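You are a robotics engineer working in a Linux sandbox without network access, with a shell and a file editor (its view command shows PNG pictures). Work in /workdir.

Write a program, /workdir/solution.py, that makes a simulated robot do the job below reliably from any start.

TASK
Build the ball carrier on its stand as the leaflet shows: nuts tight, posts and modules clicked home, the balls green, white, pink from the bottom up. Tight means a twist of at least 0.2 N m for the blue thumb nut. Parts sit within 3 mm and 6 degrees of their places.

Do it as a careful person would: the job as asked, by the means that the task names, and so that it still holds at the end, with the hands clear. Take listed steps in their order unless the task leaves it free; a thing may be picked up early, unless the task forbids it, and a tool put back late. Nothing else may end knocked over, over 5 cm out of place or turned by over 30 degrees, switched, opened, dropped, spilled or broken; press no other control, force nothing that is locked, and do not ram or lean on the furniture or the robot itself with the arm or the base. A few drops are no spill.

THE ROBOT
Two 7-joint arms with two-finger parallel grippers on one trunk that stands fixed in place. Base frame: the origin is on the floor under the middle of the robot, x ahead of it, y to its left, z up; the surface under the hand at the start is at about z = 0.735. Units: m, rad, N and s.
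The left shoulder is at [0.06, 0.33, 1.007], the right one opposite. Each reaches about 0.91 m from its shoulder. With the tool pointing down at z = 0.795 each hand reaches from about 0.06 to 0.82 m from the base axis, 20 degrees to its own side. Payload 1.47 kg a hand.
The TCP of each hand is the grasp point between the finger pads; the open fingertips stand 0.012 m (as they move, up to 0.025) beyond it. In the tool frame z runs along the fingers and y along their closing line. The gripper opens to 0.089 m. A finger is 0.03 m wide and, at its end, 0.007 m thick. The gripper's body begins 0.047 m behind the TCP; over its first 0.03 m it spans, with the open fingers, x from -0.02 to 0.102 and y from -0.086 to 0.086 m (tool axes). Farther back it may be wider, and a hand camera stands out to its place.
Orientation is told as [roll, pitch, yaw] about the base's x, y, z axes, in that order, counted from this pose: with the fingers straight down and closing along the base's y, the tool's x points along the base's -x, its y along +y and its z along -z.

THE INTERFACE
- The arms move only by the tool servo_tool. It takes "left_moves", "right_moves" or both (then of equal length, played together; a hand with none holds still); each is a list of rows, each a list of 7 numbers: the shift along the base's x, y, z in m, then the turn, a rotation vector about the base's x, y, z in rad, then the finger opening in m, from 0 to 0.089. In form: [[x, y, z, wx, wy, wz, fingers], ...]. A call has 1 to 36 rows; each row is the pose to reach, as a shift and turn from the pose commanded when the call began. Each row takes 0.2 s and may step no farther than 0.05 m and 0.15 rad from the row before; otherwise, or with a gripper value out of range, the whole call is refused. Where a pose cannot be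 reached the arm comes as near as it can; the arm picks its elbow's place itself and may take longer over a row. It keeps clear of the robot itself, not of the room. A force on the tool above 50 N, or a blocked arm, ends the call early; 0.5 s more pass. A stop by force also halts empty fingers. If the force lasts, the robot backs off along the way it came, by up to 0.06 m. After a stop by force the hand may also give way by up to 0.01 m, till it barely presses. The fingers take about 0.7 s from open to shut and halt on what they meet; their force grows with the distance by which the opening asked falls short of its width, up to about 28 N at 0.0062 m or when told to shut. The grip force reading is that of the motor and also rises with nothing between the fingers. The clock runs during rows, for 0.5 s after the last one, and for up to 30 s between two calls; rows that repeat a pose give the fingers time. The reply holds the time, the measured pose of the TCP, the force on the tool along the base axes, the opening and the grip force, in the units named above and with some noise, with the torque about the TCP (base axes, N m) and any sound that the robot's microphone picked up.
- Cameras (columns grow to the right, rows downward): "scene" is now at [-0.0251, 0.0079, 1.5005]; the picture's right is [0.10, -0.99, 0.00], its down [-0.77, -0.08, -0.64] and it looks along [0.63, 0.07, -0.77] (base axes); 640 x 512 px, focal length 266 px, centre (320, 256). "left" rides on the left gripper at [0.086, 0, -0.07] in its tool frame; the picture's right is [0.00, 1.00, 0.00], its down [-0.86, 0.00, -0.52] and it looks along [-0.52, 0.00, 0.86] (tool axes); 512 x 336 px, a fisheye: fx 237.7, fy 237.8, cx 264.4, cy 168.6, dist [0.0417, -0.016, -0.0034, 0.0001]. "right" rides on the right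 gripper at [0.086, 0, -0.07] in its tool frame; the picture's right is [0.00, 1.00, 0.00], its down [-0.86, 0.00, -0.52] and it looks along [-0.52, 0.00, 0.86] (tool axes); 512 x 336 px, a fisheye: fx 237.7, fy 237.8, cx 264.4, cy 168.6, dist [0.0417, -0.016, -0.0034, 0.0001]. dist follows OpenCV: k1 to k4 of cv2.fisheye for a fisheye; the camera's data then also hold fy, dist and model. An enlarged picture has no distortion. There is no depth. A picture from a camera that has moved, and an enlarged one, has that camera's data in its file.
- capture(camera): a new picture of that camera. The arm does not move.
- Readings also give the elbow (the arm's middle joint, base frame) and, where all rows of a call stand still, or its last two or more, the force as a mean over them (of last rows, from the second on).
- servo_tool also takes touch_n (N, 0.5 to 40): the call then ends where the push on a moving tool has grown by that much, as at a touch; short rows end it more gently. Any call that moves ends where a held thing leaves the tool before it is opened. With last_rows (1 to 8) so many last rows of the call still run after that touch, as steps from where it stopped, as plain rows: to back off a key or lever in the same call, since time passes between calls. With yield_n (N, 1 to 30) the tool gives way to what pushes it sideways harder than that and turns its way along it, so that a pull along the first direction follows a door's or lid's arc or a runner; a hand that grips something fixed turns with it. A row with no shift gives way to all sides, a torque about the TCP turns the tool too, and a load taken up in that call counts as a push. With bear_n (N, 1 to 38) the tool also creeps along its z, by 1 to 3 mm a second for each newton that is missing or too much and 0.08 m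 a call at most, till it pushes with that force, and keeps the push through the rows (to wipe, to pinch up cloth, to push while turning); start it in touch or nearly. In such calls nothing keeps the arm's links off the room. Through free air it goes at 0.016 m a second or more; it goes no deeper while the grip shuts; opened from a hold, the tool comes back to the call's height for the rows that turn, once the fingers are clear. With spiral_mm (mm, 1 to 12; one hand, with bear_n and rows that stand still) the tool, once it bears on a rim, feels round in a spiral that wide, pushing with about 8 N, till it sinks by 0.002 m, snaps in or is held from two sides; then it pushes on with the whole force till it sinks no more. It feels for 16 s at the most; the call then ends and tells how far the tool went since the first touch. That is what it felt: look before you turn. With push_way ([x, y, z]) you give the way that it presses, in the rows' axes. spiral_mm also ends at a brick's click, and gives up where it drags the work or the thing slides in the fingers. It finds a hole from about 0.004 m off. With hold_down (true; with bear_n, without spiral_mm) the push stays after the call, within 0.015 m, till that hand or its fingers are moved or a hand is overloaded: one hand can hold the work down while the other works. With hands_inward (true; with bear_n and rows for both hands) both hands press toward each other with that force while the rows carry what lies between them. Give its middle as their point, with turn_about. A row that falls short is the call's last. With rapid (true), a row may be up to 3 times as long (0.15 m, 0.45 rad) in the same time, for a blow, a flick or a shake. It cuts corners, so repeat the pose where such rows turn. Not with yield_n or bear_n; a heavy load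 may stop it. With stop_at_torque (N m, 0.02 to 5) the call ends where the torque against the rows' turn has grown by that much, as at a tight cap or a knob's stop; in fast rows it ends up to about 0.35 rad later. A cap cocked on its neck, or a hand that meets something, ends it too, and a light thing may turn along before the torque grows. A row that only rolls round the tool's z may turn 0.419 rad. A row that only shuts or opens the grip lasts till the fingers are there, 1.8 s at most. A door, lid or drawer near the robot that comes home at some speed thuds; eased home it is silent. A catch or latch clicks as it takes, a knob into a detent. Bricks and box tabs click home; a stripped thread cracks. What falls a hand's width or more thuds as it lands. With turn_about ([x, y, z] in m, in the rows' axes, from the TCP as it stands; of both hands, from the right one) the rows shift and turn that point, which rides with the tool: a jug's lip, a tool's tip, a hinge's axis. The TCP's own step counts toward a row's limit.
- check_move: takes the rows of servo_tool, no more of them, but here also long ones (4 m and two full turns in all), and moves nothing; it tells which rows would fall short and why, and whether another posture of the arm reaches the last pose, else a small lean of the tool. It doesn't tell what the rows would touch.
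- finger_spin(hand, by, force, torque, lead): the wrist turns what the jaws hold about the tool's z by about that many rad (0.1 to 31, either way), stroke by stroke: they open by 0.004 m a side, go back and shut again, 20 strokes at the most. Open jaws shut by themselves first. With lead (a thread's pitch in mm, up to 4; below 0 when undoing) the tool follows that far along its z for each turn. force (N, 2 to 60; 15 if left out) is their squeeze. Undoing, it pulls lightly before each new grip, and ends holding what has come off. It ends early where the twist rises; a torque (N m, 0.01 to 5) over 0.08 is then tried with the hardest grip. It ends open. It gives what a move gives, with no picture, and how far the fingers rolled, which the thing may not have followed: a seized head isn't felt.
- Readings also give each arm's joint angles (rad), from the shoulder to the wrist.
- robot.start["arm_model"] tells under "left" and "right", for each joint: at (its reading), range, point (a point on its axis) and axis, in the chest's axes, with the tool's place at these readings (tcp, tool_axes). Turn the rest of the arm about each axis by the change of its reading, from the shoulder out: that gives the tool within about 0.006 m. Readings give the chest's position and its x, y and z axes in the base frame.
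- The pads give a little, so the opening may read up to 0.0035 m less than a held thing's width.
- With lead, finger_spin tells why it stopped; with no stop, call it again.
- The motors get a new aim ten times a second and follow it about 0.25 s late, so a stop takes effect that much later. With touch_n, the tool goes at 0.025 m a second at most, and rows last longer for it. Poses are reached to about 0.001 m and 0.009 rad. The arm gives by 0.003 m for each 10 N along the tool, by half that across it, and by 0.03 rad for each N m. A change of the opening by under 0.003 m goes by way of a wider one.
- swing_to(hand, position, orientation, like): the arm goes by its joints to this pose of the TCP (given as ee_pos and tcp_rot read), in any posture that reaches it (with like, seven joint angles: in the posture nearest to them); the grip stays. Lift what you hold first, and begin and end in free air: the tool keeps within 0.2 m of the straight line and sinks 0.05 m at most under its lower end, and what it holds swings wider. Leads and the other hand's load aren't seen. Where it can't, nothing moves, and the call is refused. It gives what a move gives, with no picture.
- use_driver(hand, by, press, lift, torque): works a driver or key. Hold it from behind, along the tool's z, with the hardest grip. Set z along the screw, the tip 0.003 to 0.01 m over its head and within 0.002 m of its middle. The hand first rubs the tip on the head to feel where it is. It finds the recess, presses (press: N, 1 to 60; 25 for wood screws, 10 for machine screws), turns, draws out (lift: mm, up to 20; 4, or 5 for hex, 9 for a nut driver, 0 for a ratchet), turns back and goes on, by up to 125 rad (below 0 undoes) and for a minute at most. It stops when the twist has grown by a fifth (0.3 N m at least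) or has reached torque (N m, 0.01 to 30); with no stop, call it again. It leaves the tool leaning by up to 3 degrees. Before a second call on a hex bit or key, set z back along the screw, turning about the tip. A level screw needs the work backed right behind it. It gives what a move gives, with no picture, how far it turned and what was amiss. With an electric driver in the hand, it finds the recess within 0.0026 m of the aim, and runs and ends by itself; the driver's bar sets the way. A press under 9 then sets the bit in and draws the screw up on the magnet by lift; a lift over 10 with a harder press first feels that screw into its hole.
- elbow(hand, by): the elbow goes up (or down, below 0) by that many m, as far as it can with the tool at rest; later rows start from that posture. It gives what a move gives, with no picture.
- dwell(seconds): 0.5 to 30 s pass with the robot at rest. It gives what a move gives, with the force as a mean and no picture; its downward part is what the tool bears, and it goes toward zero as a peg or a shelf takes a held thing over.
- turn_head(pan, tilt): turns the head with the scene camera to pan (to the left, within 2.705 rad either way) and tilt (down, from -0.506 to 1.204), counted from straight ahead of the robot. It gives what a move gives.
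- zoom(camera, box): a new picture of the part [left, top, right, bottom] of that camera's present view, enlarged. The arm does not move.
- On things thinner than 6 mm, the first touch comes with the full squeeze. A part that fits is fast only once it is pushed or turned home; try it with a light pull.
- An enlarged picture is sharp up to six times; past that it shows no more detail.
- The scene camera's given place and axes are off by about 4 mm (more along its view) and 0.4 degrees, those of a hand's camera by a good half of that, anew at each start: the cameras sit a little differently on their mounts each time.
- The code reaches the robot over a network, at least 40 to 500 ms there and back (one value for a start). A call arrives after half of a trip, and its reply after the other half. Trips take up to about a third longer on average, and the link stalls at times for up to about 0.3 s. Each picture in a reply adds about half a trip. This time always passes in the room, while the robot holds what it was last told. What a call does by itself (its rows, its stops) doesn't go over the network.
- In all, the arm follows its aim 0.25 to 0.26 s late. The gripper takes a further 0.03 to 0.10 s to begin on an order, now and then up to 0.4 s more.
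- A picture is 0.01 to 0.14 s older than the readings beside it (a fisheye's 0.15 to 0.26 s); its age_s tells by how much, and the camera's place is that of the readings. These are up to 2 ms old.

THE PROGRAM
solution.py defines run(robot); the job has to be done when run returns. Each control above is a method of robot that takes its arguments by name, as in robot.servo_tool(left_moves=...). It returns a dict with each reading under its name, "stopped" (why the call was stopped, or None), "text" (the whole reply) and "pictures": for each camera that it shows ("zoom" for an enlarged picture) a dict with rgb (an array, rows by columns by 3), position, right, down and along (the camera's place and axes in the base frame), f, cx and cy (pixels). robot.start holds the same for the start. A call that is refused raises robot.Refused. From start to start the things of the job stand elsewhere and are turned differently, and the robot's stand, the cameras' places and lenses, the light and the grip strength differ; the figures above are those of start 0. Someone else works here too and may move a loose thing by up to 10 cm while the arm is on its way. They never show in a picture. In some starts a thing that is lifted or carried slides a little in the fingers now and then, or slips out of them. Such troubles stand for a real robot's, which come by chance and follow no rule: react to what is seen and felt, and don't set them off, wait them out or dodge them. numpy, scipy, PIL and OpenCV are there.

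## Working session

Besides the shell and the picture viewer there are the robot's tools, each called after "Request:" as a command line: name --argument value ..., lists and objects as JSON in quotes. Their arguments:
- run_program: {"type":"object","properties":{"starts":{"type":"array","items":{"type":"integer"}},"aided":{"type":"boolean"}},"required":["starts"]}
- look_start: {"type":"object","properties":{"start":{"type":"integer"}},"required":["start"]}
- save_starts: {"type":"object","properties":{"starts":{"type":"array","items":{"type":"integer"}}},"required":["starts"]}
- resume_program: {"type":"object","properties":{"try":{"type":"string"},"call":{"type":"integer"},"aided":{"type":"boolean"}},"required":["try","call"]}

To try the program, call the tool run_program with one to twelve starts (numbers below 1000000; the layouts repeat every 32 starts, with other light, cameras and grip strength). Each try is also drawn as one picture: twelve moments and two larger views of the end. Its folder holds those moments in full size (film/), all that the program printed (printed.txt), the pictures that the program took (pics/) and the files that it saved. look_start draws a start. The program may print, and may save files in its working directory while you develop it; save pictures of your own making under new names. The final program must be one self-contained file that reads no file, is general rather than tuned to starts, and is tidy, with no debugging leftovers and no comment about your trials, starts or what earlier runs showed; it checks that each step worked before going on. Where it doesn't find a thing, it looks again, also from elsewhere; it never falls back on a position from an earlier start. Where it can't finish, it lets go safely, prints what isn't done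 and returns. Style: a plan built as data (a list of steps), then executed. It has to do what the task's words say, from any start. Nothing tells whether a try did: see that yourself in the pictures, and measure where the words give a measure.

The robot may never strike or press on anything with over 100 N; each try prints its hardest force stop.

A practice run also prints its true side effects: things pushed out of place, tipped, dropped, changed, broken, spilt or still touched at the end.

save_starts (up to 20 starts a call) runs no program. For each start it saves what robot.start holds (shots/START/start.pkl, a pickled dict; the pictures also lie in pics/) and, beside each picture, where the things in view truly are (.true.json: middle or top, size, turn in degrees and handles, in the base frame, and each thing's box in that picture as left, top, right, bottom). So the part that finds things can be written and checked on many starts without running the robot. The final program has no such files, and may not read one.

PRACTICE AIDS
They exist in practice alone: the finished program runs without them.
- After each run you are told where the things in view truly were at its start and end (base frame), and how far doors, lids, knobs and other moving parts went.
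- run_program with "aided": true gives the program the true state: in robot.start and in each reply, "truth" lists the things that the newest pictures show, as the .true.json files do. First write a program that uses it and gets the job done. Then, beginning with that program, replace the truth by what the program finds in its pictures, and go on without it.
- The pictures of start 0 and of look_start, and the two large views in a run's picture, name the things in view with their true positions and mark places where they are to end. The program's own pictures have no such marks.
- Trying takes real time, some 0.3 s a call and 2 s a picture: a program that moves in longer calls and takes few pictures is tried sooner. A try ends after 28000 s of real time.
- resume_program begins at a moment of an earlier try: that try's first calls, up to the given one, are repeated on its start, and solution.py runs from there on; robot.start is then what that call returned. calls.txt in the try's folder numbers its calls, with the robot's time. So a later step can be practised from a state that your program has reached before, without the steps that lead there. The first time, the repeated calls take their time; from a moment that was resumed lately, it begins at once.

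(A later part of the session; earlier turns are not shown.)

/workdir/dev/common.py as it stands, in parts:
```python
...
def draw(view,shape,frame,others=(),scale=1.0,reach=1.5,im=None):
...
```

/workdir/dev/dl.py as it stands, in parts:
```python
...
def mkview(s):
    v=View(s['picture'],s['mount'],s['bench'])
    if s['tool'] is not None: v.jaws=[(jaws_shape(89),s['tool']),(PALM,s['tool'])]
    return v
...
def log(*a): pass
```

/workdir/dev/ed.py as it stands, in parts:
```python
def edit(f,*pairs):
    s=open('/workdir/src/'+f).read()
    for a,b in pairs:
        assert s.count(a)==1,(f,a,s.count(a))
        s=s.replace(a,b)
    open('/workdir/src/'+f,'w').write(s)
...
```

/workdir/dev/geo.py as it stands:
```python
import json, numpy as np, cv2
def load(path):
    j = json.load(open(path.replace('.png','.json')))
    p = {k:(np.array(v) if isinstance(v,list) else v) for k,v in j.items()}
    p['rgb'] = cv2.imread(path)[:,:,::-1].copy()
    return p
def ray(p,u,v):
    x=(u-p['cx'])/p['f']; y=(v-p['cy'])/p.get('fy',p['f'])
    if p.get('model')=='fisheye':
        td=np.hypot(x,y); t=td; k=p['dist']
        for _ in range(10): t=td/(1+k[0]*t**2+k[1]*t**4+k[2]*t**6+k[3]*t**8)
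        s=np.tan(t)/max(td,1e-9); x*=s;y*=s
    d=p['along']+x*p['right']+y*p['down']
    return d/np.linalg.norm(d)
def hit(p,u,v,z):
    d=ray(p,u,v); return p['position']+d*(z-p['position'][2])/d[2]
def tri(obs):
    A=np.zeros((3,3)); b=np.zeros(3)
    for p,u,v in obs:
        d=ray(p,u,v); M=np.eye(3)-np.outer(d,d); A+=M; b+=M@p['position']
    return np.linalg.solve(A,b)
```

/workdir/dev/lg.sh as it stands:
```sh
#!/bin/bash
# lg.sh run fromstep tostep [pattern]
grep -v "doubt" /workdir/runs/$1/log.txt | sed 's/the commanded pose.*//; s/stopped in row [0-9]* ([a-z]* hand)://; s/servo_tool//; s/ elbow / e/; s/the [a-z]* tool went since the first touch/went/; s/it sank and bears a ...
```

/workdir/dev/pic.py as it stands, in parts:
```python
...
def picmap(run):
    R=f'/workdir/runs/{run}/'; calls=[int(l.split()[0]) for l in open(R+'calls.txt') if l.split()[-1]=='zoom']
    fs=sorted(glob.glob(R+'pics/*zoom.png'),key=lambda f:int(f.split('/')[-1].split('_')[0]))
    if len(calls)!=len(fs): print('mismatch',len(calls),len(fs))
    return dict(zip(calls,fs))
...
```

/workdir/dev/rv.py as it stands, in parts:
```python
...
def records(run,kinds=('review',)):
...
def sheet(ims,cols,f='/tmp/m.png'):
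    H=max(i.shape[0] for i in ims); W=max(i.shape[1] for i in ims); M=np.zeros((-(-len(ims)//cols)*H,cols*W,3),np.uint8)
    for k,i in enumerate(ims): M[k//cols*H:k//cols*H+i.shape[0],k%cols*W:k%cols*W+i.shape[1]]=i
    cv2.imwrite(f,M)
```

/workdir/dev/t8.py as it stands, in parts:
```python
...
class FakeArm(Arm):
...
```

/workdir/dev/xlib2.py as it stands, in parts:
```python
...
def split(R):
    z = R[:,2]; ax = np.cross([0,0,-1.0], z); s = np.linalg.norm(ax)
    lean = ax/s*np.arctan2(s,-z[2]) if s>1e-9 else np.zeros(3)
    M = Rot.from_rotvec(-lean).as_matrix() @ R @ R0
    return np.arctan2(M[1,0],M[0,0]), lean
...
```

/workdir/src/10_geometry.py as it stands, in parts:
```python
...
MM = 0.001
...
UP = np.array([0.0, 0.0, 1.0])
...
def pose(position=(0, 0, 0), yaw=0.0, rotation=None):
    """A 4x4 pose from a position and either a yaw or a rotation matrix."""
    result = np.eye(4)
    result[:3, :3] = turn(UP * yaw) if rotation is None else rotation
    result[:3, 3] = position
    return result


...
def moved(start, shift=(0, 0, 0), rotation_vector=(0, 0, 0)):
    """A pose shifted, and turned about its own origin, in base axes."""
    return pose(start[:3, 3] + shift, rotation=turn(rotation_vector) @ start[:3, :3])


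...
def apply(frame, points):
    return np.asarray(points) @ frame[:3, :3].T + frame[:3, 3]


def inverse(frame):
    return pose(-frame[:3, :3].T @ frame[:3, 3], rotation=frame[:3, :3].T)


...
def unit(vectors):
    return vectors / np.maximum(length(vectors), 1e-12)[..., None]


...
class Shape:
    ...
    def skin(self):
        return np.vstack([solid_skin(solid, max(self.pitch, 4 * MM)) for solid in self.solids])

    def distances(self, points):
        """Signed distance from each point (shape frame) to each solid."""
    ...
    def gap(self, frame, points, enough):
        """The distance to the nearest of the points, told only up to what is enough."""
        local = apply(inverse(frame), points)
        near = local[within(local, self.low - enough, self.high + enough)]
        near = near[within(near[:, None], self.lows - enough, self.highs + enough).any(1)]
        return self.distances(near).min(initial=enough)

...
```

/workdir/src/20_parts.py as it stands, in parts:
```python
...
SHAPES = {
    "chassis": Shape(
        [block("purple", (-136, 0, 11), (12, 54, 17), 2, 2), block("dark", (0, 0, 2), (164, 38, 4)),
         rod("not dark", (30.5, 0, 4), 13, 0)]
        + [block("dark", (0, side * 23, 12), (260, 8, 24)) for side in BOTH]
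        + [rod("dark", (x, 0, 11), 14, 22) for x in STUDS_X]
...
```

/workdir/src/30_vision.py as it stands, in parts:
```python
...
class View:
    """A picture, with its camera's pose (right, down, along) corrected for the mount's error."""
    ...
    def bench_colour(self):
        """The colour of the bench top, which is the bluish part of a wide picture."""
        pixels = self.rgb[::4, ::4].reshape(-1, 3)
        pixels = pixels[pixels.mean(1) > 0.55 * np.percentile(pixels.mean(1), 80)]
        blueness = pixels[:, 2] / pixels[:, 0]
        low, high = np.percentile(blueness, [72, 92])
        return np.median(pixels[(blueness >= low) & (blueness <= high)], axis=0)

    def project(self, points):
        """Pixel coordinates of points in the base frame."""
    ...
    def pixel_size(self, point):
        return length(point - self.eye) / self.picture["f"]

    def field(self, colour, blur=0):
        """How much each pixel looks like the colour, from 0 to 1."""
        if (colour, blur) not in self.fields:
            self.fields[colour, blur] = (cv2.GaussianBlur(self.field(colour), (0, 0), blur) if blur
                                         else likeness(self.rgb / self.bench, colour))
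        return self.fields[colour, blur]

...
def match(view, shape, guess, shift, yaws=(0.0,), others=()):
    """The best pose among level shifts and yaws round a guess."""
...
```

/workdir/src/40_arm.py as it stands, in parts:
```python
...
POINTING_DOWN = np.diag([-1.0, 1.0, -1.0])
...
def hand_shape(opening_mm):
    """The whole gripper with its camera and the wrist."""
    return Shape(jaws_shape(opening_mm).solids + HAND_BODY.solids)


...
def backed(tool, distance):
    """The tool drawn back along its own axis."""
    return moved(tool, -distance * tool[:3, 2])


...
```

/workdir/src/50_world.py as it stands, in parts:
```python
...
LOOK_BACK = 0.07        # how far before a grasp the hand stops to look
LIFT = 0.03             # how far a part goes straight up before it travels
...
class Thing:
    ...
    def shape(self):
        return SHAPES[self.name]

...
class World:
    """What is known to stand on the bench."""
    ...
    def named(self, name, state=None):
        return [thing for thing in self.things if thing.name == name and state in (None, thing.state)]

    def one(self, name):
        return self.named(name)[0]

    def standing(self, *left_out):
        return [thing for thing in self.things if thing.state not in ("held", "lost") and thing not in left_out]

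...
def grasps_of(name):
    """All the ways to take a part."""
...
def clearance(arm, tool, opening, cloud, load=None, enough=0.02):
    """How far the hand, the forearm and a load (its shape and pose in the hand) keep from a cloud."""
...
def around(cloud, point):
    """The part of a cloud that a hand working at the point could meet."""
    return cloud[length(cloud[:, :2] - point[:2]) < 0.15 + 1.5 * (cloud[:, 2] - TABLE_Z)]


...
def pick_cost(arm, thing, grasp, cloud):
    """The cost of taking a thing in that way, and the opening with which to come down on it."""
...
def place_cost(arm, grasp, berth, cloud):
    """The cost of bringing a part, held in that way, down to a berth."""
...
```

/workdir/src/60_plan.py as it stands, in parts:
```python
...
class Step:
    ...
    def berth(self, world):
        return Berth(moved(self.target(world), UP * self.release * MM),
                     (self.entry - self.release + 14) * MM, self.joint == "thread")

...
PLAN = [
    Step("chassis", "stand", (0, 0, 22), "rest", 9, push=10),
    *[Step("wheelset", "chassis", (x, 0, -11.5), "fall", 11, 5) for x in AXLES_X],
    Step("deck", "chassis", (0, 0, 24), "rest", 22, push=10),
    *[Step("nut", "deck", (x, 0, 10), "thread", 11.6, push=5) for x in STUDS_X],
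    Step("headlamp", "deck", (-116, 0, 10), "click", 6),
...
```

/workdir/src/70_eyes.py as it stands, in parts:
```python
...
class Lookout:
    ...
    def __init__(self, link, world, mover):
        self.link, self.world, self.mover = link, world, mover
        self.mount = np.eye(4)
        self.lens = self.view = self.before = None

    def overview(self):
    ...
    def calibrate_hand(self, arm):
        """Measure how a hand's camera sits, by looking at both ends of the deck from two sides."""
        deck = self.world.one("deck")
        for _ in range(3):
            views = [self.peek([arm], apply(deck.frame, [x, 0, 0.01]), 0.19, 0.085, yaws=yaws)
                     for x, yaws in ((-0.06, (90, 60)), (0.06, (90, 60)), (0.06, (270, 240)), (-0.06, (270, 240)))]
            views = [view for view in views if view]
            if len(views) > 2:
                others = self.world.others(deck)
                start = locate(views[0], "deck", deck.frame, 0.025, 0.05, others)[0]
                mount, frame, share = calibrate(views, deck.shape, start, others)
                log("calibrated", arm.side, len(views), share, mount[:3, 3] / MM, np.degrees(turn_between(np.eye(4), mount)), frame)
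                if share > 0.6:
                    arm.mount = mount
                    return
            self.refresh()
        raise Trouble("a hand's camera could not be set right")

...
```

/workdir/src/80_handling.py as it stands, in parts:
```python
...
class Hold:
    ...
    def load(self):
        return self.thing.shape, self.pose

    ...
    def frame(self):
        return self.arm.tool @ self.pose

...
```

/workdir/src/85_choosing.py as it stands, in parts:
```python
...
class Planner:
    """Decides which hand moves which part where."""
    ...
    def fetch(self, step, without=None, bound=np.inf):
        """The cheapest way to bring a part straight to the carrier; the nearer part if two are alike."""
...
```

```bash
cd /workdir && cat dev/pic.py dev/dl.py dev/rv.py; dev/lg.sh 020_start18 17 18 | head -8; python dev/pic.py 020_start18 4 0.6 493 501 504 507
```

```text
# pic.py run cols scale call...  -> /tmp/m.png
import sys,glob,cv2,numpy as np
def picmap(run):
    R=f'/workdir/runs/{run}/'; calls=[int(l.split()[0]) for l in open(R+'calls.txt') if l.split()[-1]=='zoom']
    fs=sorted(glob.glob(R+'pics/*zoom.png'),key=lambda f:int(f.split('/')[-1].split('_')[0]))
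    if len(calls)!=len(fs): print('mismatch',len(calls),len(fs))
    return dict(zip(calls,fs))
if __name__=='__main__':
    cols,sc=int(sys.argv[2]),float(sys.argv[3]); ims=[]; run=sys.argv[1]
    for c in sys.argv[4:]:
        if ':' in c: run,c=c.split(':')
        i=cv2.imread(picmap(run)[int(c)]); i=(255*(i/255.)**0.8).astype(np.uint8)
        i=cv2.resize(i,None,fx=sc,fy=sc,interpolation=cv2.INTER_AREA if sc<1 else cv2.INTER_CUBIC); cv2.putText(i,c,(3,14),0,0.5,(0,255,255),1); ims.append(i)
    H=max(i.shape[0] for i in ims); W=max(i.shape[1] for i in ims); M=np.zeros((-(-len(ims)//cols)*H,cols*W,3),np.uint8)
    for k,i in enumerate(ims): M[k//cols*H:k//cols*H+i.shape[0],k%cols*W:k%cols*W+i.shape[1]]=i
    cv2.imwrite('/tmp/m.png',M)
exec(open('/workdir/dev/rv.py').read())
def drops(run='019'):
    for f in sorted(glob.glob('/workdir/runs/%s_*/drops.pkl'%run)):
        for i,r in enumerate(pickle.load(open(f,'rb'))):
            name=r['name']; key={'green ball':'green','white ball':'white','pink ball':'pink','headlamp':'lamp'}.get(name,name)
            c=sorted([t for t in r['truth'] if key in t['name']],key=lambda t:length(np.array(t['centre'])[:2]-r['at'][:2]))
            r['true']=c[0] if c else None; r['id']='%s.%d'%(f.split('start')[1][:2],i); yield r
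def mkview(s):
    v=View(s['picture'],s['mount'],s['bench'])
    if s['tool'] is not None: v.jaws=[(jaws_shape(89),s['tool']),(PALM,s['tool'])]
    return v
import time
def log(*a): pass
exec(open('/workdir/dev/common.py').read())
from geo import load
from pic import picmap
import re
def fr(s):
    p=s.replace('y','').replace('t','').replace(',',' ').split(); v=list(map(float,p))
    f=pose([v[0]*MM,v[1]*MM,0.735+v[2]*MM],np.radians(v[3]))
    return moved(f,rotation_vector=np.radians([v[4],v[5],0])) if len(v)>4 else f
def records(run,kinds=('review',)):
    R=f'/workdir/runs/{run}/'; pm=picmap(run); M={}; out=[]; B={s:View(load(R+f'pics/000_{s}.png')).bench for s in ('left','right')}
    tools={}
    for l in open(R+'arms.txt'):
        m=re.match(r'(\d+) \w+ ([lr]) (\[.*?\]) (\[.*?\]) q.* w (\S+)',l)
        if m: tools[int(m.group(1))]=(pose(eval(m.group(3)),rotation=Rotation.from_euler('xyz',eval(m.group(4))).as_matrix()@POINTING_DOWN),float(m.group(5)))
    for l in open(R+'log.txt'):
        w=l.split()
        if w[2]=='calibrated':
            a=[list(map(float,x.split())) for x in re.findall(r'\(([^)]*)\)',l)]; M[w[3]]=pose(np.array(a[0])*MM,rotation=turn(np.radians(a[1])))
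        if w[2]=='MOVE': m=re.search(r'MOVE (.*) (left|right)',l); name,side=m.groups()
        if w[2] in kinds:
            n=int(w[0]); v=View(load(pm[n]),M[side],B[side]); tool,width=tools[max(k for k in tools if k<n)]
            v.jaws=[(jaws_shape(round(width/MM)),tool)]
            out.append(dict(n=n,kind=w[2],name=name,view=v,tool=tool,frames=[fr(s) for s in re.findall(r'\[([^]]*)\]',l)],run=run,line=l))
    return out
def sheet(ims,cols,f='/tmp/m.png'):
    H=max(i.shape[0] for i in ims); W=max(i.shape[1] for i in ims); M=np.zeros((-(-len(ims)//cols)*H,cols*W,3),np.uint8)
    for k,i in enumerate(ims): M[k//cols*H:k//cols*H+i.shape[0],k%cols*W:k%cols*W+i.shape[1]]=i
    cv2.imwrite(f,M)
486 t1209 === STEP 17 white ball real 1435
490 t1214 MOVE white ball right 0 0.39 [681.9 -295.0 0.0 y-0.2] to None (0,)
493 t1223 inspect white ball 0.45 [680.7 -293.2 -0.0 y0.0] [681.9 -295.0 0.0 y-0.2]
493 t1223 TROUBLE the white ball is not where it was
507 t1257 examine white ball (681.90 -294.96 750.00) 3 0.48 [678.9 -296.8 -0.1 y-0.4 t-6.8,5.4] exam002
525 t1301 TROUBLE the white ball is nowhere to be seen
539 t1326 examine white ball (185.76 531.51 750.00) 3 0.00 None exam003
549 t1354 examine white ball (681.90 -294.96 750.00) 3 0.50 [678.9 -296.9 0.2 y-0.4 t-6.9,5.0] exam004Traceback (most recent call last):
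  File "/workdir/dev/pic.py", line 12, in <module>
    i=cv2.imread(picmap(run)[int(c)]); i=(255*(i/255.)**0.8).astype(np.uint8)
                 ~~~~~~~~~~~^^^^^^^^
KeyError: 501
```

View /tmp/m.png

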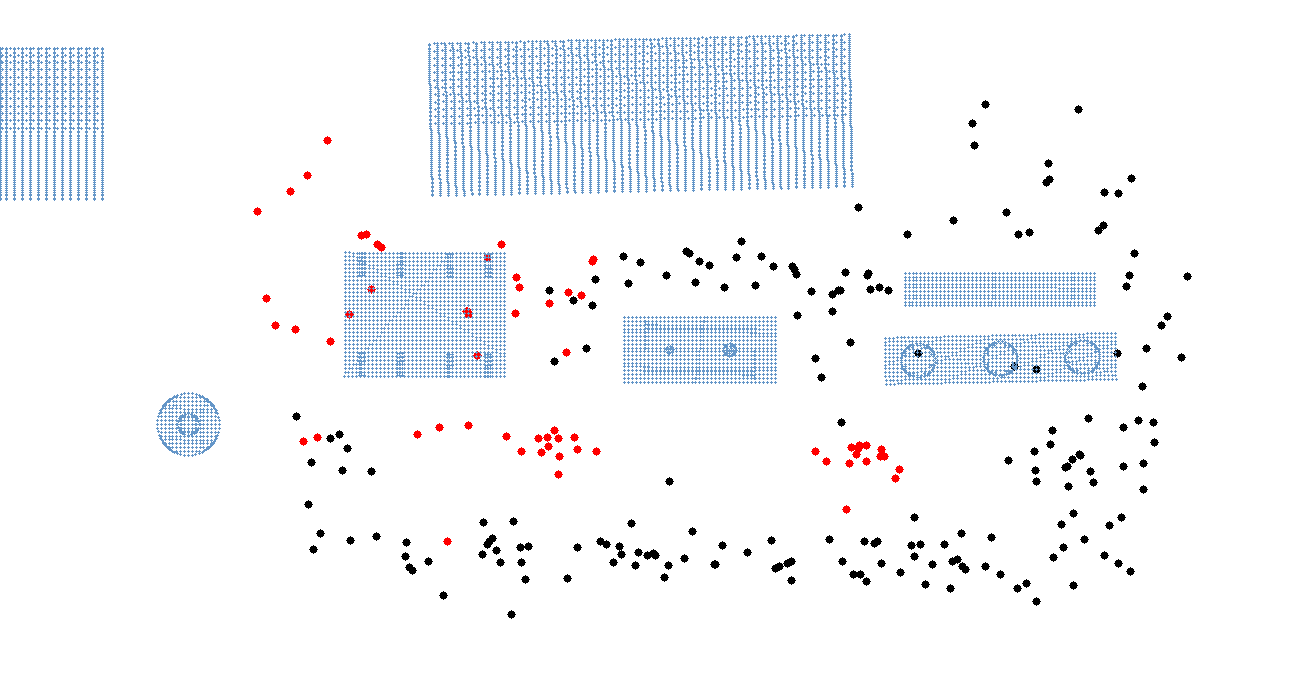

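```bash
cd /workdir && sed -n '/def draw/,/^def [a-z]*(/p' dev/common.py | head -20; cat > dev/ex.py <<'E'
exec(open('/workdir/dev/dl.py').read())
def exam(run,k):
    d=pickle.load(open('/workdir/runs/%s/exam%03d.pkl'%(run,k),'rb')); w=World(); w.things+=[Thing(*t) for t in d['world']]
    return d['name'],d['point'],w,[mkview(s) for s in d['views']]
def crop(v,point,r,im,size=330):
    c=v.project(point); h=int(r/v.pixel_size(point)); s=im.shape[0]/v.rgb.shape[0]
    return cv2.resize(cv2.getRectSubPix(im,(int(2*h*s),int(2*h*s)),tuple(map(float,c*s))),(size,size),interpolation=cv2.INTER_AREA)
def fieldim(v,c): return cv2.cvtColor((np.clip(v.field(c),0,1)*255).astype(np.uint8),cv2.COLOR_GRAY2BGR)
def rawim(v): return np.ascontiguousarray(np.asarray(v.picture['rgb'])[...,::-1]).astype(np.uint8)
E
cat > /tmp/a.py <<'E'
exec(open('/workdir/dev/ex.py').read())
name,p,w,vs=exam('020_start18',2)
r=[r for r in records('020_start18',('inspect',)) if r['n']==493][0]
vs=[r['view']]+vs; p=np.array([.681,-.294,.761])
sheet([crop(v,p,0.06,rawim(v)) for v in vs]+[crop(v,p,0.06,fieldim(v,'white')) for v in vs],4)
for v in vs:
    out=[]
    for q in (p+0.026*unit(v.eye-p), p+[0.05,0,-0.026],p+[-0.05,0,-0.026],p+[0,0.05,-0.026]):
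        x,y=v.project(q).astype(int); rel=v.rgb[max(y-3,0):y+4,max(x-3,0):x+4].mean((0,1))/v.bench; l=np.log(rel); out.append(np.round([rel.mean(),l[0]-l[2],l[1]-(l[0]+l[2])/2],2))
    print(v.bench,out)
E
python /tmp/a.py
```

```text
def draw(view,shape,frame,others=(),scale=1.0,reach=1.5,im=None):
    if im is None: im=(255*(view.picture['rgb'][:,:,::-1]/255.)**0.75).astype(np.uint8)
    im=cv2.resize(im,None,fx=scale,fy=scale,interpolation=cv2.INTER_AREA if scale<1 else cv2.INTER_CUBIC)
    P,N,C=outline(view,shape,frame,others)
    if len(P):
        o,w=edge_offsets(view,P,N,C,reach*MM)
        for (u,v),oo,ww in zip((view.project(P)*scale-0.5),o,w):
            cv2.circle(im,(int(u*8),int(v*8)),8,(0,255,0) if ww>0.5 and abs(oo)<max(0.5*MM,view.pixel_size(P[0])) else (0,0,255),-1,cv2.LINE_AA,3)
    return im
def fitdims(views,builder,frame,names,freedom=LYING,reaches=(3,2,1.2,1,1),pitch=2.5,**init):
[145.94 145.18 140.84] [array([ 1.01,  0.06, -0.01], dtype=float32), array([ 0.73, -0.13, -0.01], dtype=float32), array([ 0.82, -0.13, -0.02], dtype=float32), array([ 0.71, -0.13, -0.02], dtype=float32)]
[145.94 145.18 140.84] [array([ 0.91,  0.09, -0.01], dtype=float32), array([ 0.75, -0.14, -0.01], dtype=float32), array([ 0.86, -0.13, -0.01], dtype=float32), array([ 0.84, -0.11, -0.02], dtype=float32)]
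[145.94 145.18 140.84] [array([ 1.18,  0.06, -0.01], dtype=float32), array([ 0.8 , -0.13, -0.01], dtype=float32), array([ 0.94, -0.12, -0.01], dtype=float32), array([ 0.77, -0.14, -0.02], dtype=float32)]
[145.94 145.18 140.84] [array([ 0.9 ,  0.07, -0.01], dtype=float32), array([ 0.72, -0.12, -0.01], dtype=float32), array([ 0.78, -0.15, -0.01], dtype=float32), array([ 0.63, -0.11, -0.02], dtype=float32)]
```

View /tmp/m.png

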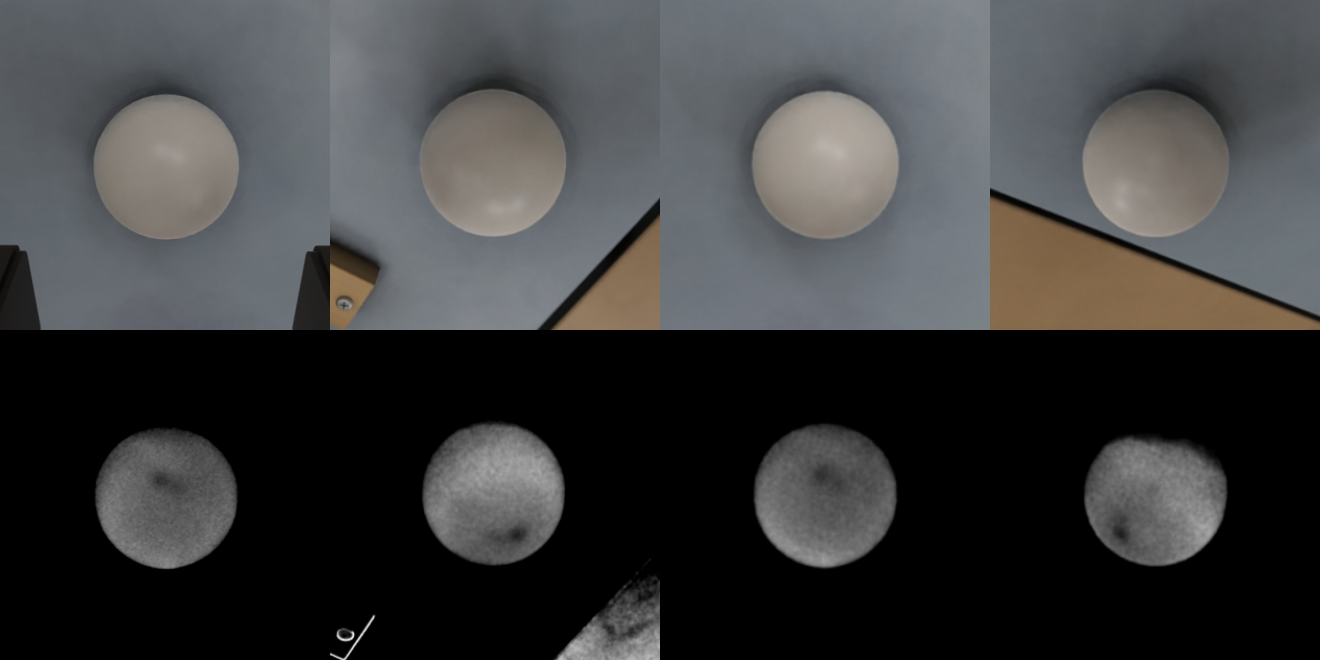

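```bash
cd /workdir && cat > /tmp/a.py <<'E'
exec(open('/workdir/dev/ex.py').read())
def ch(c): l=np.log(c); return '%3.0f %5.2f %5.2f'%(c.mean(),l[0]-l[2],l[1]-(l[0]+l[2])/2)
for R in sorted(glob.glob('runs/020_*')+glob.glob('runs/018_*')):
    pm=picmap(R[5:]); o=R[5:].ljust(12)
    for l in open(R+'/log.txt'):
        w=l.split()
        if w[2]=='calibrated':
            n=int(w[0]); ks=[k for k in pm if k<=n][-int(w[4]):]
            b0=View(load(R+f'/pics/000_{w[3]}.png')).bench; bs=np.array([View(load(pm[k])).bench for k in ks])
            o+=' | %s %3.0f rel %s sd %.3f sh %s'%(w[3][0],b0.mean(),ch(100*np.median(bs,0)/b0),np.std(np.log(bs[:,0]/bs[:,2])),w[5])
    print(o)
E
python /tmp/a.py
```

```text
018_start0   | r 155 rel  98  0.00 -0.00 sd 0.003 sh 0.99 | l 119 rel 119  0.01 -0.01 sd 0.001 sh 0.99
018_start11  | r 132 rel 100  0.00 -0.00 sd 0.003 sh 0.98 | l 123 rel 107  0.01 -0.00 sd 0.002 sh 0.96
018_start15  | r 122 rel 114  0.00  0.00 sd 0.001 sh 0.97 | l 132 rel 104  0.01 -0.00 sd 0.004 sh 0.98
018_start18  | r 144 rel  88 -0.12 -0.00 sd 0.002 sh 0.70 | l 148 rel  98  0.01  0.00 sd 0.005 sh 0.99
018_start2   | r 138 rel 103  0.00  0.00 sd 0.001 sh 0.99 | l 161 rel  99  0.01  0.00 sd 0.001 sh 0.99
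018_start3   | r 128 rel  98  0.01 -0.00 sd 0.001 sh 0.98 | l 128 rel  98  0.01  0.00 sd 0.003 sh 0.98
018_start33  | r 145 rel  98  0.01  0.00 sd 0.002 sh 0.98 | l 121 rel 109  0.01 -0.00 sd 0.002 sh 0.98
018_start4   | r 132 rel 104  0.02 -0.01 sd 0.003 sh 0.98 | l 129 rel 110  0.02  0.00 sd 0.003 sh 0.98
018_start41  | r 142 rel 100  0.01 -0.00 sd 0.004 sh 0.98 | l 117 rel 112  0.01  0.00 sd 0.003 sh 0.98
018_start5   | r 139 rel  98  0.00 -0.00 sd 0.001 sh 0.98 | l 124 rel 115  0.01 -0.00 sd 0.002 sh 0.99
018_start6   | r 150 rel 109  0.01 -0.00 sd 0.002 sh 0.99 | l 155 rel  96  0.02 -0.00 sd 0.002 sh 0.83
018_start7   | r 151 rel  87 -0.01  0.00 sd 0.003 sh 0.99 | l 160 rel  92  0.00 -0.00 sd 0.004 sh 0.99
020_start10  | r 119 rel 105  0.00 -0.01 sd 0.002 sh 0.98 | l 155 rel 107  0.01 -0.00 sd 0.001 sh 0.98
020_start12  | r 139 rel  99 -0.00 -0.00 sd 0.004 sh 0.97 | l 164 rel 111  0.01 -0.00 sd 0.005 sh 0.93
020_start15  | r 122 rel 113  0.00  0.00 sd 0.002 sh 0.93 | l 132 rel 103  0.00 -0.00 sd 0.004 sh 0.96
020_start16  | r 137 rel 108  0.01 -0.00 sd 0.004 sh 0.98 | l 148 rel 103  0.01 -0.00 sd 0.002 sh 0.98
020_start18  | r 144 rel  86 -0.13 -0.00 sd 0.006 sh 0.68 | l 148 rel 105  0.01 -0.00 sd 0.005 sh 0.99
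020_start19  | r 157 rel  92 -0.00  0.00 sd 0.001 sh 0.98 | l 150 rel 101  0.01 -0.00 sd 0.001 sh 0.99
020_start2   | r 138 rel  99  0.01  0.00 sd 0.003 sh 0.98 | l 161 rel 100  0.01 -0.00 sd 0.002 sh 0.99
020_start33  | r 145 rel 102  0.01  0.00 sd 0.002 sh 0.98 | l 121 rel 109  0.01  0.00 sd 0.001 sh 0.97
020_start4   | r 132 rel 101  0.01 -0.00 sd 0.005 sh 0.98 | l 129 rel 111  0.01 -0.00 sd 0.002 sh 0.98
020_start41  | r 142 rel  96  0.01 -0.00 sd 0.003 sh 0.86 | l 117 rel 115  0.01  0.00 sd 0.004 sh 0.97
020_start6   | r 150 rel 109  0.00 -0.01 sd 0.005 sh 0.75 | l 155 rel  92  0.02 -0.00 sd 0.002 sh 0.76
020_start8   | r 118 rel 103  0.01 -0.00 sd 0.005 sh 0.98 | l 120 rel 110  0.02 -0.00 sd 0.002 sh 0.98
```

```bash
cd /workdir && python - <<'E'
exec(open('dev/ed.py').read())
edit('40_arm.py',("""        self.mount = np.eye(4)
        self.bench = View(link.robot.start["pictures"][side]).bench
""","""        self.mount, self.bench = np.eye(4), None     # the camera's error of place, and its colour of the bench
"""))
edit('70_eyes.py',("""            if len(views) > 2:
                others = self.world.others(deck)
""","""            if len(views) > 2:
                arm.bench, others = np.median([view.bench_colour() for view in views], 0), self.world.others(deck)
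                for view in views:
                    view.bench = arm.bench
"""),('"""Measure how a hand\'s camera sits, by looking','"""Measure how a hand\'s camera sits and tints, by looking'))
E
dev/lg.sh 020_start4 10 16 | sed 's/np.float64//g' | grep -v -E "review|closed|inspect|STEP" | cut -c1-175
```

```text
403 t1239 MOVE post left 10 2.19 [683.9 -70.5 15.0 y90.0] to None (0, 0, 0, 10, (0.0), (20.0))
414 t1266 sight deck 0.83 [623.5 160.8 46.0 y-89.7] [623.4 160.8 46.0 y-89.4]
416 t1272 above [648.7 206.7 69.4 y-89.7 t-0.1,-0.2] [649.2 207.0 56.0 y-89.7]
417 t1274    >   TOUCH
417 t1274 lowered 8.10 [649.8 206.3 64.1 y-89.7 t-0.1,-0.2] (0.10 0.80 0.70) (0.02 0.06 -0.01)
422 t1277 sight deck 0.86 [623.6 160.7 46.0 y-89.7] [623.5 160.8 46.0 y-89.7]
424 t1282 above [649.3 207.1 70.4 y-89.8 t-0.1,-0.3] [649.3 206.8 56.0 y-89.7]
425 t1286    >  heard: snap /  TOUCH
425 t1286 lowered 0.27 [649.4 207.1 56.3 y-89.7 t-0.0,-0.4] (0.50 0.20 -1.00) (-0.01 -0.07 0.07)
425 t1286 seated [649.4 207.1 56.3 y-89.7 t-0.0,-0.4] [649.3 206.8 56.0 y-89.7]
428 t1290 verify 0.94 [648.9 207.4 55.9 y-89.7 t-0.1,-0.3] [649.3 206.8 56.0 y-89.7]
432 t1296 MOVE post left -20 4.27 [683.9 -116.5 15.0 y90.0] to None (0, 0, 0, -20, (-0.0), (20.0))
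443 t1326 sight deck 0.89 [623.3 161.0 46.0 y-89.2] [623.6 160.7 46.0 y-89.7]
445 t1332 above [649.8 155.4 69.5 y-89.5 t0.2,0.2] [649.4 155.4 56.0 y-89.2]
446 t1335    >   TOUCH
446 t1335 lowered 2.39 [649.4 154.8 58.4 y-89.5 t0.2,0.3] (1.10 -1.00 0.00) (0.04 0.01 -0.07)
447 t1338    >  heard: snap /  TOUCH
447 t1338 lowered -0.81 [649.3 154.9 55.2 y-89.2 t0.4,0.3] (-0.90 -1.70 0.00) (0.20 0.15 -0.06)
447 t1338 seated [649.3 154.9 55.2 y-89.2 t0.4,0.3] [649.4 155.4 56.0 y-89.2]
449 t1342    >  heard: pop
450 t1342 verify 0.87 [651.2 152.5 55.7 y-89.2 t-0.1,-0.1] [649.4 155.4 56.0 y-89.2]
454 t1349 MOVE post right -20 4.28 [683.9 -162.5 15.0 y90.0] to None (0, 0, 0, -20, (-0.0), (20.0))
465 t1378 sight deck 0.64 [623.1 161.2 46.0 y-89.2] [623.3 161.0 46.0 y-89.2]
467 t1383 above [597.2 206.7 69.2 y-89.1 t0.0,-0.3] [596.5 206.8 56.0 y-89.2]
468 t1387    >   TOUCH
468 t1387 lowered -0.46 [596.7 206.9 55.5 y-89.1] (0.70 0.30 0.70) (-0.01 -0.05 0.02)
469 t1389    >  heard: snap
469 t1389 lowered -1.75 [597.3 206.8 54.2 y-89.1 t0.0,-0.1] (0.10 1.20 5.00) (-0.10 0.05 0.00)
469 t1389 seated [597.3 206.8 54.2 y-89.1 t0.0,-0.1] [596.5 206.8 56.0 y-89.2]
472 t1393 verify 0.76 [596.8 206.3 56.1 y-89.2 t-0.1,-0.5] [596.5 206.8 56.0 y-89.2]
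476 t1399 MOVE post right 10 1.57 [684.0 -208.5 15.0 y90.0] to None (0, 0, 0, 10, (0.0), (20.0))
487 t1427 sight deck 0.85 [621.7 160.4 46.0 y-89.1] [623.1 161.2 46.0 y-89.2]
489 t1432 above [596.4 154.8 68.8 y-89.1 t-0.0,0.2] [595.8 154.0 56.0 y-89.1]
490 t1435    >   TOUCH
490 t1435 lowered 9.22 [597.0 154.0 65.2 y-89.2 t-0.0,-0.1] (0.30 -0.10 1.30) (0.03 0.00 0.00)
495 t1438 sight deck 0.94 [621.4 160.6 46.0 y-89.1] [621.7 160.4 46.0 y-89.1]
497 t1444 above [596.0 154.3 70.3 y-89.3 t0.1,-0.1] [595.5 154.2 56.0 y-89.1]
498 t1448    >   TOUCH
498 t1448 lowered 1.37 [595.3 154.3 57.4 y-89.3 t0.1,-0.1] (0.10 -0.50 2.00) (-0.03 -0.01 0.01)
499 t1450    >  heard: snap /  TOUCH
499 t1450 lowered 0.48 [596.1 154.9 56.5 y-89.3 t0.4,-0.2] (0.80 2.50 -0.40) (0.05 -0.07 -0.02)
499 t1450 seated [596.1 154.9 56.5 y-89.3 t0.4,-0.2] [595.5 154.2 56.0 y-89.1]
502 t1454 verify 0.76 [594.3 152.1 55.9 y-89.1 t-0.6,0.4] [595.5 154.2 56.0 y-89.1]
506 t1460 MOVE teal frame left 0 0.14 [409.7 144.1 -0.0 y67.8] to None (0, 0, 0, 0, (0.0), (5.0))
516 t1484 sight deck 0.84 [623.3 161.1 46.0 y-89.1] [621.4 160.6 46.0 y-89.1]
518 t1489 above [622.1 181.0 234.7 y-89.3 t-0.1,-0.0] [623.0 181.1 126.0 y-89.1]
519 t1497 lowered 44.43 [622.9 181.3 170.4 y-89.3 t-0.1,-0.0] (0.10 0.30 -0.20) (0.04 0.01 -0.01)
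519 t1497 seated [622.9 181.3 170.4 y-89.3 t-0.1,-0.0] [623.0 181.1 126.0 y-89.1]
520 t1498    >  heard: snap, pop heard: snap, pop
522 t1500 verify 0.75 [623.7 180.4 126.8 y-89.3 t-2.4,-1.5] [623.0 181.1 126.0 y-89.1]
526 t1508 MOVE purple frame left 0 0.16 [451.0 345.8 -0.0 y-7.1] to None (0, 0, 0, 0, (0.0), (5.0))
536 t1532 sight deck 0.87 [623.4 161.3 46.0 y-89.1] [623.3 161.1 46.0 y-89.1]
538 t1536 above [623.3 181.7 234.9 y-89.3 t0.1,-0.2] [623.1 181.3 208.0 y-89.1]
539 t1541 lowered 5.08 [623.1 181.4 213.1 y-89.3 t0.1,-0.2] (0.10 -0.40 -0.10) (-0.01 0.03 -0.01)
539 t1541 seated [623.1 181.4 213.1 y-89.3 t0.1,-0.2] [623.1 181.3 208.0 y-89.1]
542 t1545 verify 0.87 [623.7 180.5 208.7 y-89.2 t0.3,0.7] [623.1 181.3 208.0 y-89.1]
```

```bash
cd /workdir && grep -E "^44[3-9] " runs/020_start4/arms.txt | cut -c1-110,150-230; cat > /tmp/a.py <<'E'
exec(open('/workdir/dev/ex.py').read())
w=World(); w.things+=[Thing(*t) for t in pickle.load(open('runs/020_start4/world12.pkl','rb'))]
T={}
for l in open('runs/020_start4/arms.txt'):
    m=re.match(r'(\d+) \w+ ([lr]) (\[.*?\]) (\[.*?\]) q.* w (\S+)',l)
    if m: T[int(m.group(1))]=(pose(eval(m.group(3)),rotation=Rotation.from_euler('xyz',eval(m.group(4))).as_matrix()@POINTING_DOWN),float(m.group(5)))
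a,b=T[448],T[449]
for t in np.linspace(0,1,8):
    tool=moved(a[0],(b[0]-a[0])[:3,3]*t); H=hand_shape(round(b[1]/MM))
    o=[]
    for th in w.named('post','built'):
        d=H.distances(apply(inverse(tool),th.skin)); i,j=np.unravel_index(d.argmin(),d.shape); o.append((round(d.min()*1e3,1),int(j),round(th.shape.skin[i,2]*1e3), np.round(apply(inverse(tool),th.skin[i])*1e3)))
    print(round(t*70),o)
E
python /tmp/a.py;  python dev/pic.py 020_start4 3 0.7 443 450 465
```

```text
444 servo_tool l [0.6492, 0.1549, 0.9496] [0.0, -0.344, -1.037] q [0.518, 0.356, -0.349, 1.73, 0.485, 0.894, 2
445 servo_tool l [0.6497, 0.1548, 0.9398] [0.0, -0.344, -1.037] q [0.515, 0.368, -0.344, 1.742, 0.496, 0.873, 12
446 servo_tool l [0.6496, 0.1541, 0.9287] [-0.002, -0.342, -1.037] q [0.513, 0.38, -0.337, 1.754, 0.506, 0.85,012
447 servo_tool l [0.6495, 0.1537, 0.9255] [0.0, -0.339, -1.031] q [0.517, 0.384, -0.339, 1.758, 0.503, 0.841, 12
448 servo_tool l [0.6497, 0.1542, 0.927] [0.005, -0.347, -1.035] q [0.515, 0.377, -0.337, 1.766, 0.51, 0.833, 95
449 servo_tool l [0.6379, 0.1755, 0.9927] [0.006, -0.351, -1.032] q [0.508, 0.26, -0.37, 1.737, 0.436, 0.969, 95
0 [(np.float64(3.6), 7, 152, array([ -5.,   6., -15.])), (np.float64(7.0), 8, 175, array([ 27.,  27., -51.]))]
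10 [(np.float64(3.7), 5, 152, array([-5.,  6., -5.])), (np.float64(9.8), 8, 175, array([ 27.,  27., -41.]))]
20 [(np.float64(3.9), 5, 152, array([-5.,  6.,  5.])), (np.float64(16.3), 5, 167, array([ 30.,  24., -24.]))]
30 [(np.float64(3.9), 0, 140, array([-0., -6., 25.])), (np.float64(13.0), 5, 175, array([ 27.,  27., -21.]))]
40 [(np.float64(3.7), 0, 152, array([-4., -6., 24.])), (np.float64(12.3), 5, 175, array([ 27.,  27., -11.]))]
50 [(np.float64(6.1), 0, 164, array([-10.,  -4.,  24.])), (np.float64(12.1), 5, 175, array([27., 27., -1.]))]
60 [(np.float64(6.0), 0, 175, array([-13.,  -4.,  23.])), (np.float64(12.0), 5, 175, array([26., 27.,  9.]))]
70 [(np.float64(10.2), 0, 175, array([-11.,  -3.,  33.])), (np.float64(12.1), 5, 175, array([26., 26., 19.]))]
```

View /tmp/m.png

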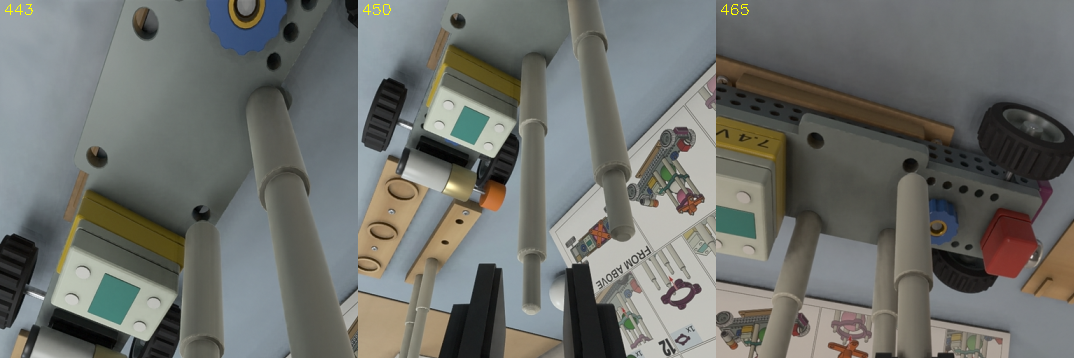

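```bash
cd /workdir && cat > /tmp/a.py <<'E'
import sys,glob
sys.argv=['x','4']
exec(open('/workdir/dev/t8.py').read().split("if __name__=='__main__'")[0])
for run in ('020_start12','020_start16'):
  w=World(); w.things+=[Thing(*t) for t in pickle.load(open('runs/%s/world03.pkl'%run,'rb'))]
  th=w.one('deck'); arms=[FakeArm('left'),FakeArm('right')]; P=Planner(w,arms); m=P.fetch(PLAN[3]); print(run,m and m.cost,np.round(th.middle*1e3),np.round(w.one('stand').middle*1e3))
  cloud=around(w.cloud(th),th.middle); b=PLAN[3].berth(w)
  for g in grasps_of('deck'):
    if abs(g.kind[3])>10: continue
    tool=th.frame@g.tool
    looking, lifted = backed(tool, LOOK_BACK), moved(tool, UP * LIFT); a=arms[0]
    op=g.width+0.008
    who=min(w.standing(th),key=lambda o:min(clearance(a,at,op,o.skin) for at in (tool,backed(tool,0.03),looking,lifted)))
    print(g.kind[:4],[round(clearance(a,at,op,cloud)*1e3) for at in (tool,backed(tool,0.03),looking,lifted)],who.name,[round(pick_cost(a,th,g,cloud)[0],1) for a in arms],[round(place_cost(a,g,b,w.cloud(th)),1) for a in arms],[round(th.shape.gap(moved(th.frame, UP * rise), cloud, 0.01)*1e3,1) for rise in (0,0.015, LIFT)])
E
python /tmp/a.py | sed 's/np.float64//g'
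```

```text
020_start12 None [ 420. -100.  743.] [523.  61. 750.]
(0, 0, 0, 0) [7, 7, 20, 7] wheelset [inf, inf] [(0.0), (0.0)] [(0.9), (-3.8), (-3.1)]
(0, 0, 0, -10) [10, 10, 20, 15] wheelset [inf, inf] [(0.0), (0.0)] [(0.9), (-3.8), (-3.1)]
(0, 0, 0, 10) [3, 4, 20, 0] wheelset [inf, inf] [(0.0), (0.0)] [(0.9), (-3.8), (-3.1)]
(0, 180, 0, 0) [7, 7, 20, 7] wheelset [inf, inf] [(0.0), (0.0)] [(0.9), (-3.8), (-3.1)]
(0, 180, 0, -10) [3, 4, 20, 0] wheelset [inf, inf] [(0.0), (0.0)] [(0.9), (-3.8), (-3.1)]
(0, 180, 0, 10) [10, 10, 20, 15] wheelset [inf, inf] [(0.0), (0.2)] [(0.9), (-3.8), (-3.1)]
(1, 0, 0, 0) [-6, -6, 11, -6] wheelset [inf, inf] [(0.0), (0.0)] [(0.9), (-3.8), (-3.1)]
(1, 0, 0, -10) [-6, -6, 9, -3] wheelset [inf, inf] [(0.0), (0.0)] [(0.9), (-3.8), (-3.1)]
(1, 0, 0, 10) [-6, -6, 16, -6] wheelset [inf, inf] [(0.0), (0.0)] [(0.9), (-3.8), (-3.1)]
(1, 180, 0, 0) [-6, -6, 11, -6] wheelset [inf, inf] [(0.0), (0.0)] [(0.9), (-3.8), (-3.1)]
(1, 180, 0, -10) [-6, -6, 16, -6] wheelset [inf, inf] [(0.0), (0.0)] [(0.9), (-3.8), (-3.1)]
(1, 180, 0, 10) [-6, -6, 9, -3] wheelset [inf, inf] [(0.0), (0.2)] [(0.9), (-3.8), (-3.1)]
(2, 0, 0, 0) [20, 20, 20, 20] stand [inf, inf] [(0.0), (0.0)] [(0.9), (-3.8), (-3.1)]
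(2, 0, 0, -10) [20, 20, 20, 20] stand [inf, inf] [(0.0), (0.0)] [(0.9), (-3.8), (-3.1)]
(2, 0, 0, 10) [20, 20, 20, 20] stand [inf, inf] [(0.0), (0.0)] [(0.9), (-3.8), (-3.1)]
(2, 180, 0, 0) [20, 20, 20, 20] stand [inf, inf] [(0.0), (0.0)] [(0.9), (-3.8), (-3.1)]
(2, 180, 0, -10) [20, 20, 20, 20] stand [inf, inf] [(0.0), (0.0)] [(0.9), (-3.8), (-3.1)]
(2, 180, 0, 10) [20, 20, 20, 20] stand [inf, inf] [(0.0), (0.1)] [(0.9), (-3.8), (-3.1)]
020_start16 None [481.   5. 743.] [573. 159. 750.]
(0, 0, 0, 0) [2, 2, 19, 2] wheelset [inf, inf] [(0.0), inf] [(1.5), (-1.7), (-2.6)]
(0, 0, 0, -10) [5, 5, 16, 10] wheelset [inf, inf] [(0.0), inf] [(1.5), (-1.7), (-2.6)]
(0, 0, 0, 10) [-2, -1, 20, -2] wheelset [inf, inf] [(0.0), (0.0)] [(1.5), (-1.7), (-2.6)]
(0, 180, 0, 0) [2, 2, 19, 2] wheelset [inf, inf] [(0.0), inf] [(1.5), (-1.7), (-2.6)]
(0, 180, 0, -10) [-2, -1, 20, -2] wheelset [inf, inf] [(0.0), (0.0)] [(1.5), (-1.7), (-2.6)]
(0, 180, 0, 10) [5, 5, 16, 10] wheelset [inf, inf] [(0.0), inf] [(1.5), (-1.7), (-2.6)]
(1, 0, 0, 0) [-9, -6, 9, -6] wheelset [inf, inf] [(0.0), inf] [(1.5), (-1.7), (-2.6)]
(1, 0, 0, -10) [-8, -6, 8, -6] wheelset [inf, inf] [(0.0), inf] [(1.5), (-1.7), (-2.6)]
(1, 0, 0, 10) [-9, -6, 14, -6] wheelset [inf, inf] [(0.0), (0.5)] [(1.5), (-1.7), (-2.6)]
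(1, 180, 0, 0) [-9, -6, 9, -6] wheelset [inf, inf] [(0.0), inf] [(1.5), (-1.7), (-2.6)]
(1, 180, 0, -10) [-9, -6, 14, -6] wheelset [inf, inf] [(0.0), (0.5)] [(1.5), (-1.7), (-2.6)]
(1, 180, 0, 10) [-8, -6, 8, -6] wheelset [inf, inf] [(0.0), inf] [(1.5), (-1.7), (-2.6)]
(2, 0, 0, 0) [18, 20, 20, 20] ball tray [inf, inf] [(0.0), (0.1)] [(1.5), (-1.7), (-2.6)]
(2, 0, 0, -10) [18, 20, 20, 20] ball tray [inf, inf] [(0.0), inf] [(1.5), (-1.7), (-2.6)]
(2, 0, 0, 10) [19, 20, 20, 20] ball tray [inf, inf] [(0.0), (0.0)] [(1.5), (-1.7), (-2.6)]
(2, 180, 0, 0) [18, 20, 20, 20] ball tray [inf, inf] [(0.0), (0.1)] [(1.5), (-1.7), (-2.6)]
(2, 180, 0, -10) [19, 20, 20, 20] ball tray [inf, inf] [(0.0), (0.0)] [(1.5), (-1.7), (-2.6)]
(2, 180, 0, 10) [18, 20, 20, 20] ball tray [inf, inf] [(0.0), inf] [(1.5), (-1.7), (-2.6)]
```

```bash
cd /workdir && cat > /tmp/a.py <<'E'
exec(open('/workdir/dev/ex.py').read())
name,p,w,vs=exam('020_start2',14)
f=fr('610.0 -124.2 9.2 y-58.9 t-56.0,-33.8')
sheet([draw(v,SHAPES['post'],f,w.others(),0.75) for v in vs],3)
print(apply(f,[[0,0,0],[0,0,.175]]))
E
python /tmp/a.py; dev/lg.sh 020_start2 7 8 | sed 's/np.float64//g' | head -8;  grep -E "^(30[5-9]|310|70[2-6]) " runs/020_start2/arms.txt | cut -c1-80
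```

```text
[[ 0.61 -0.12  0.74]
 [ 0.53  0.01  0.82]]
298 t946 === STEP 7 motor real 1118
302 t953 MOVE motor right 0 0.03 [488.2 -326.6 -0.0 y-99.4] to None (0, 270, 0, 0, (0.0), (10.0))
305 t961 inspect motor 0.78 [490.2 -326.8 -0.0 y-99.7] [488.2 -326.6 -0.0 y-99.4]
308 t967 closed 24.90 24.00 (28.20) (-0.17 -0.40 0.30) e(0.13 -0.39 -1.01)
310 t973    >  heard: thud, thud /  the held thing left the tool heard: thud, thud
310 t973 TROUBLE  the held thing left the tool; 
327 t1011 examine motor (418.07 -209.71 750.00) 3 0.63 [428.4 -193.2 12.0 y100.7 t86.7,10.6] exam003
327 t1011 found motor [428.5 -192.9 12.2 y100.8 t89.3,11.4] True
306 servo_tool r [0.4926, -0.3286, 0.8015] [0.002, -0.004, 2.97] q [-0.005, 0.16
307 servo_tool r [0.4929, -0.3278, 0.7721] [0.002, -0.004, 2.972] q [-0.003, 0.2
308 servo_tool r [0.493, -0.3277, 0.7723] [0.002, -0.002, 2.972] q [-0.003, 0.24
309 servo_tool r [0.4933, -0.3273, 0.8027] [0.002, -0.004, 2.972] q [-0.003, 0.1
310 servo_tool r [0.5428, -0.1216, 0.8881] [0.004, -0.002, 3.073] q [0.239, 0.27
702 servo_tool r [0.6368, -0.2244, 0.9557] [-0.002, 0.166, -1.311] q [-0.101, 0.
703 servo_tool r [0.6333, -0.2131, 0.8857] [-0.002, 0.166, -1.311] q [-0.084, 0.
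704 servo_tool r [0.6335, -0.2131, 0.8857] [0.003, 0.164, -1.309] q [-0.086, 0.4
705 servo_tool r [0.633, -0.2143, 0.9164] [0.003, 0.164, -1.309] q [-0.091, 0.45
706 servo_tool r [0.5797, 0.014, 0.9704] [0.0, 0.157, -1.786] q [0.305, 0.456, 0
```

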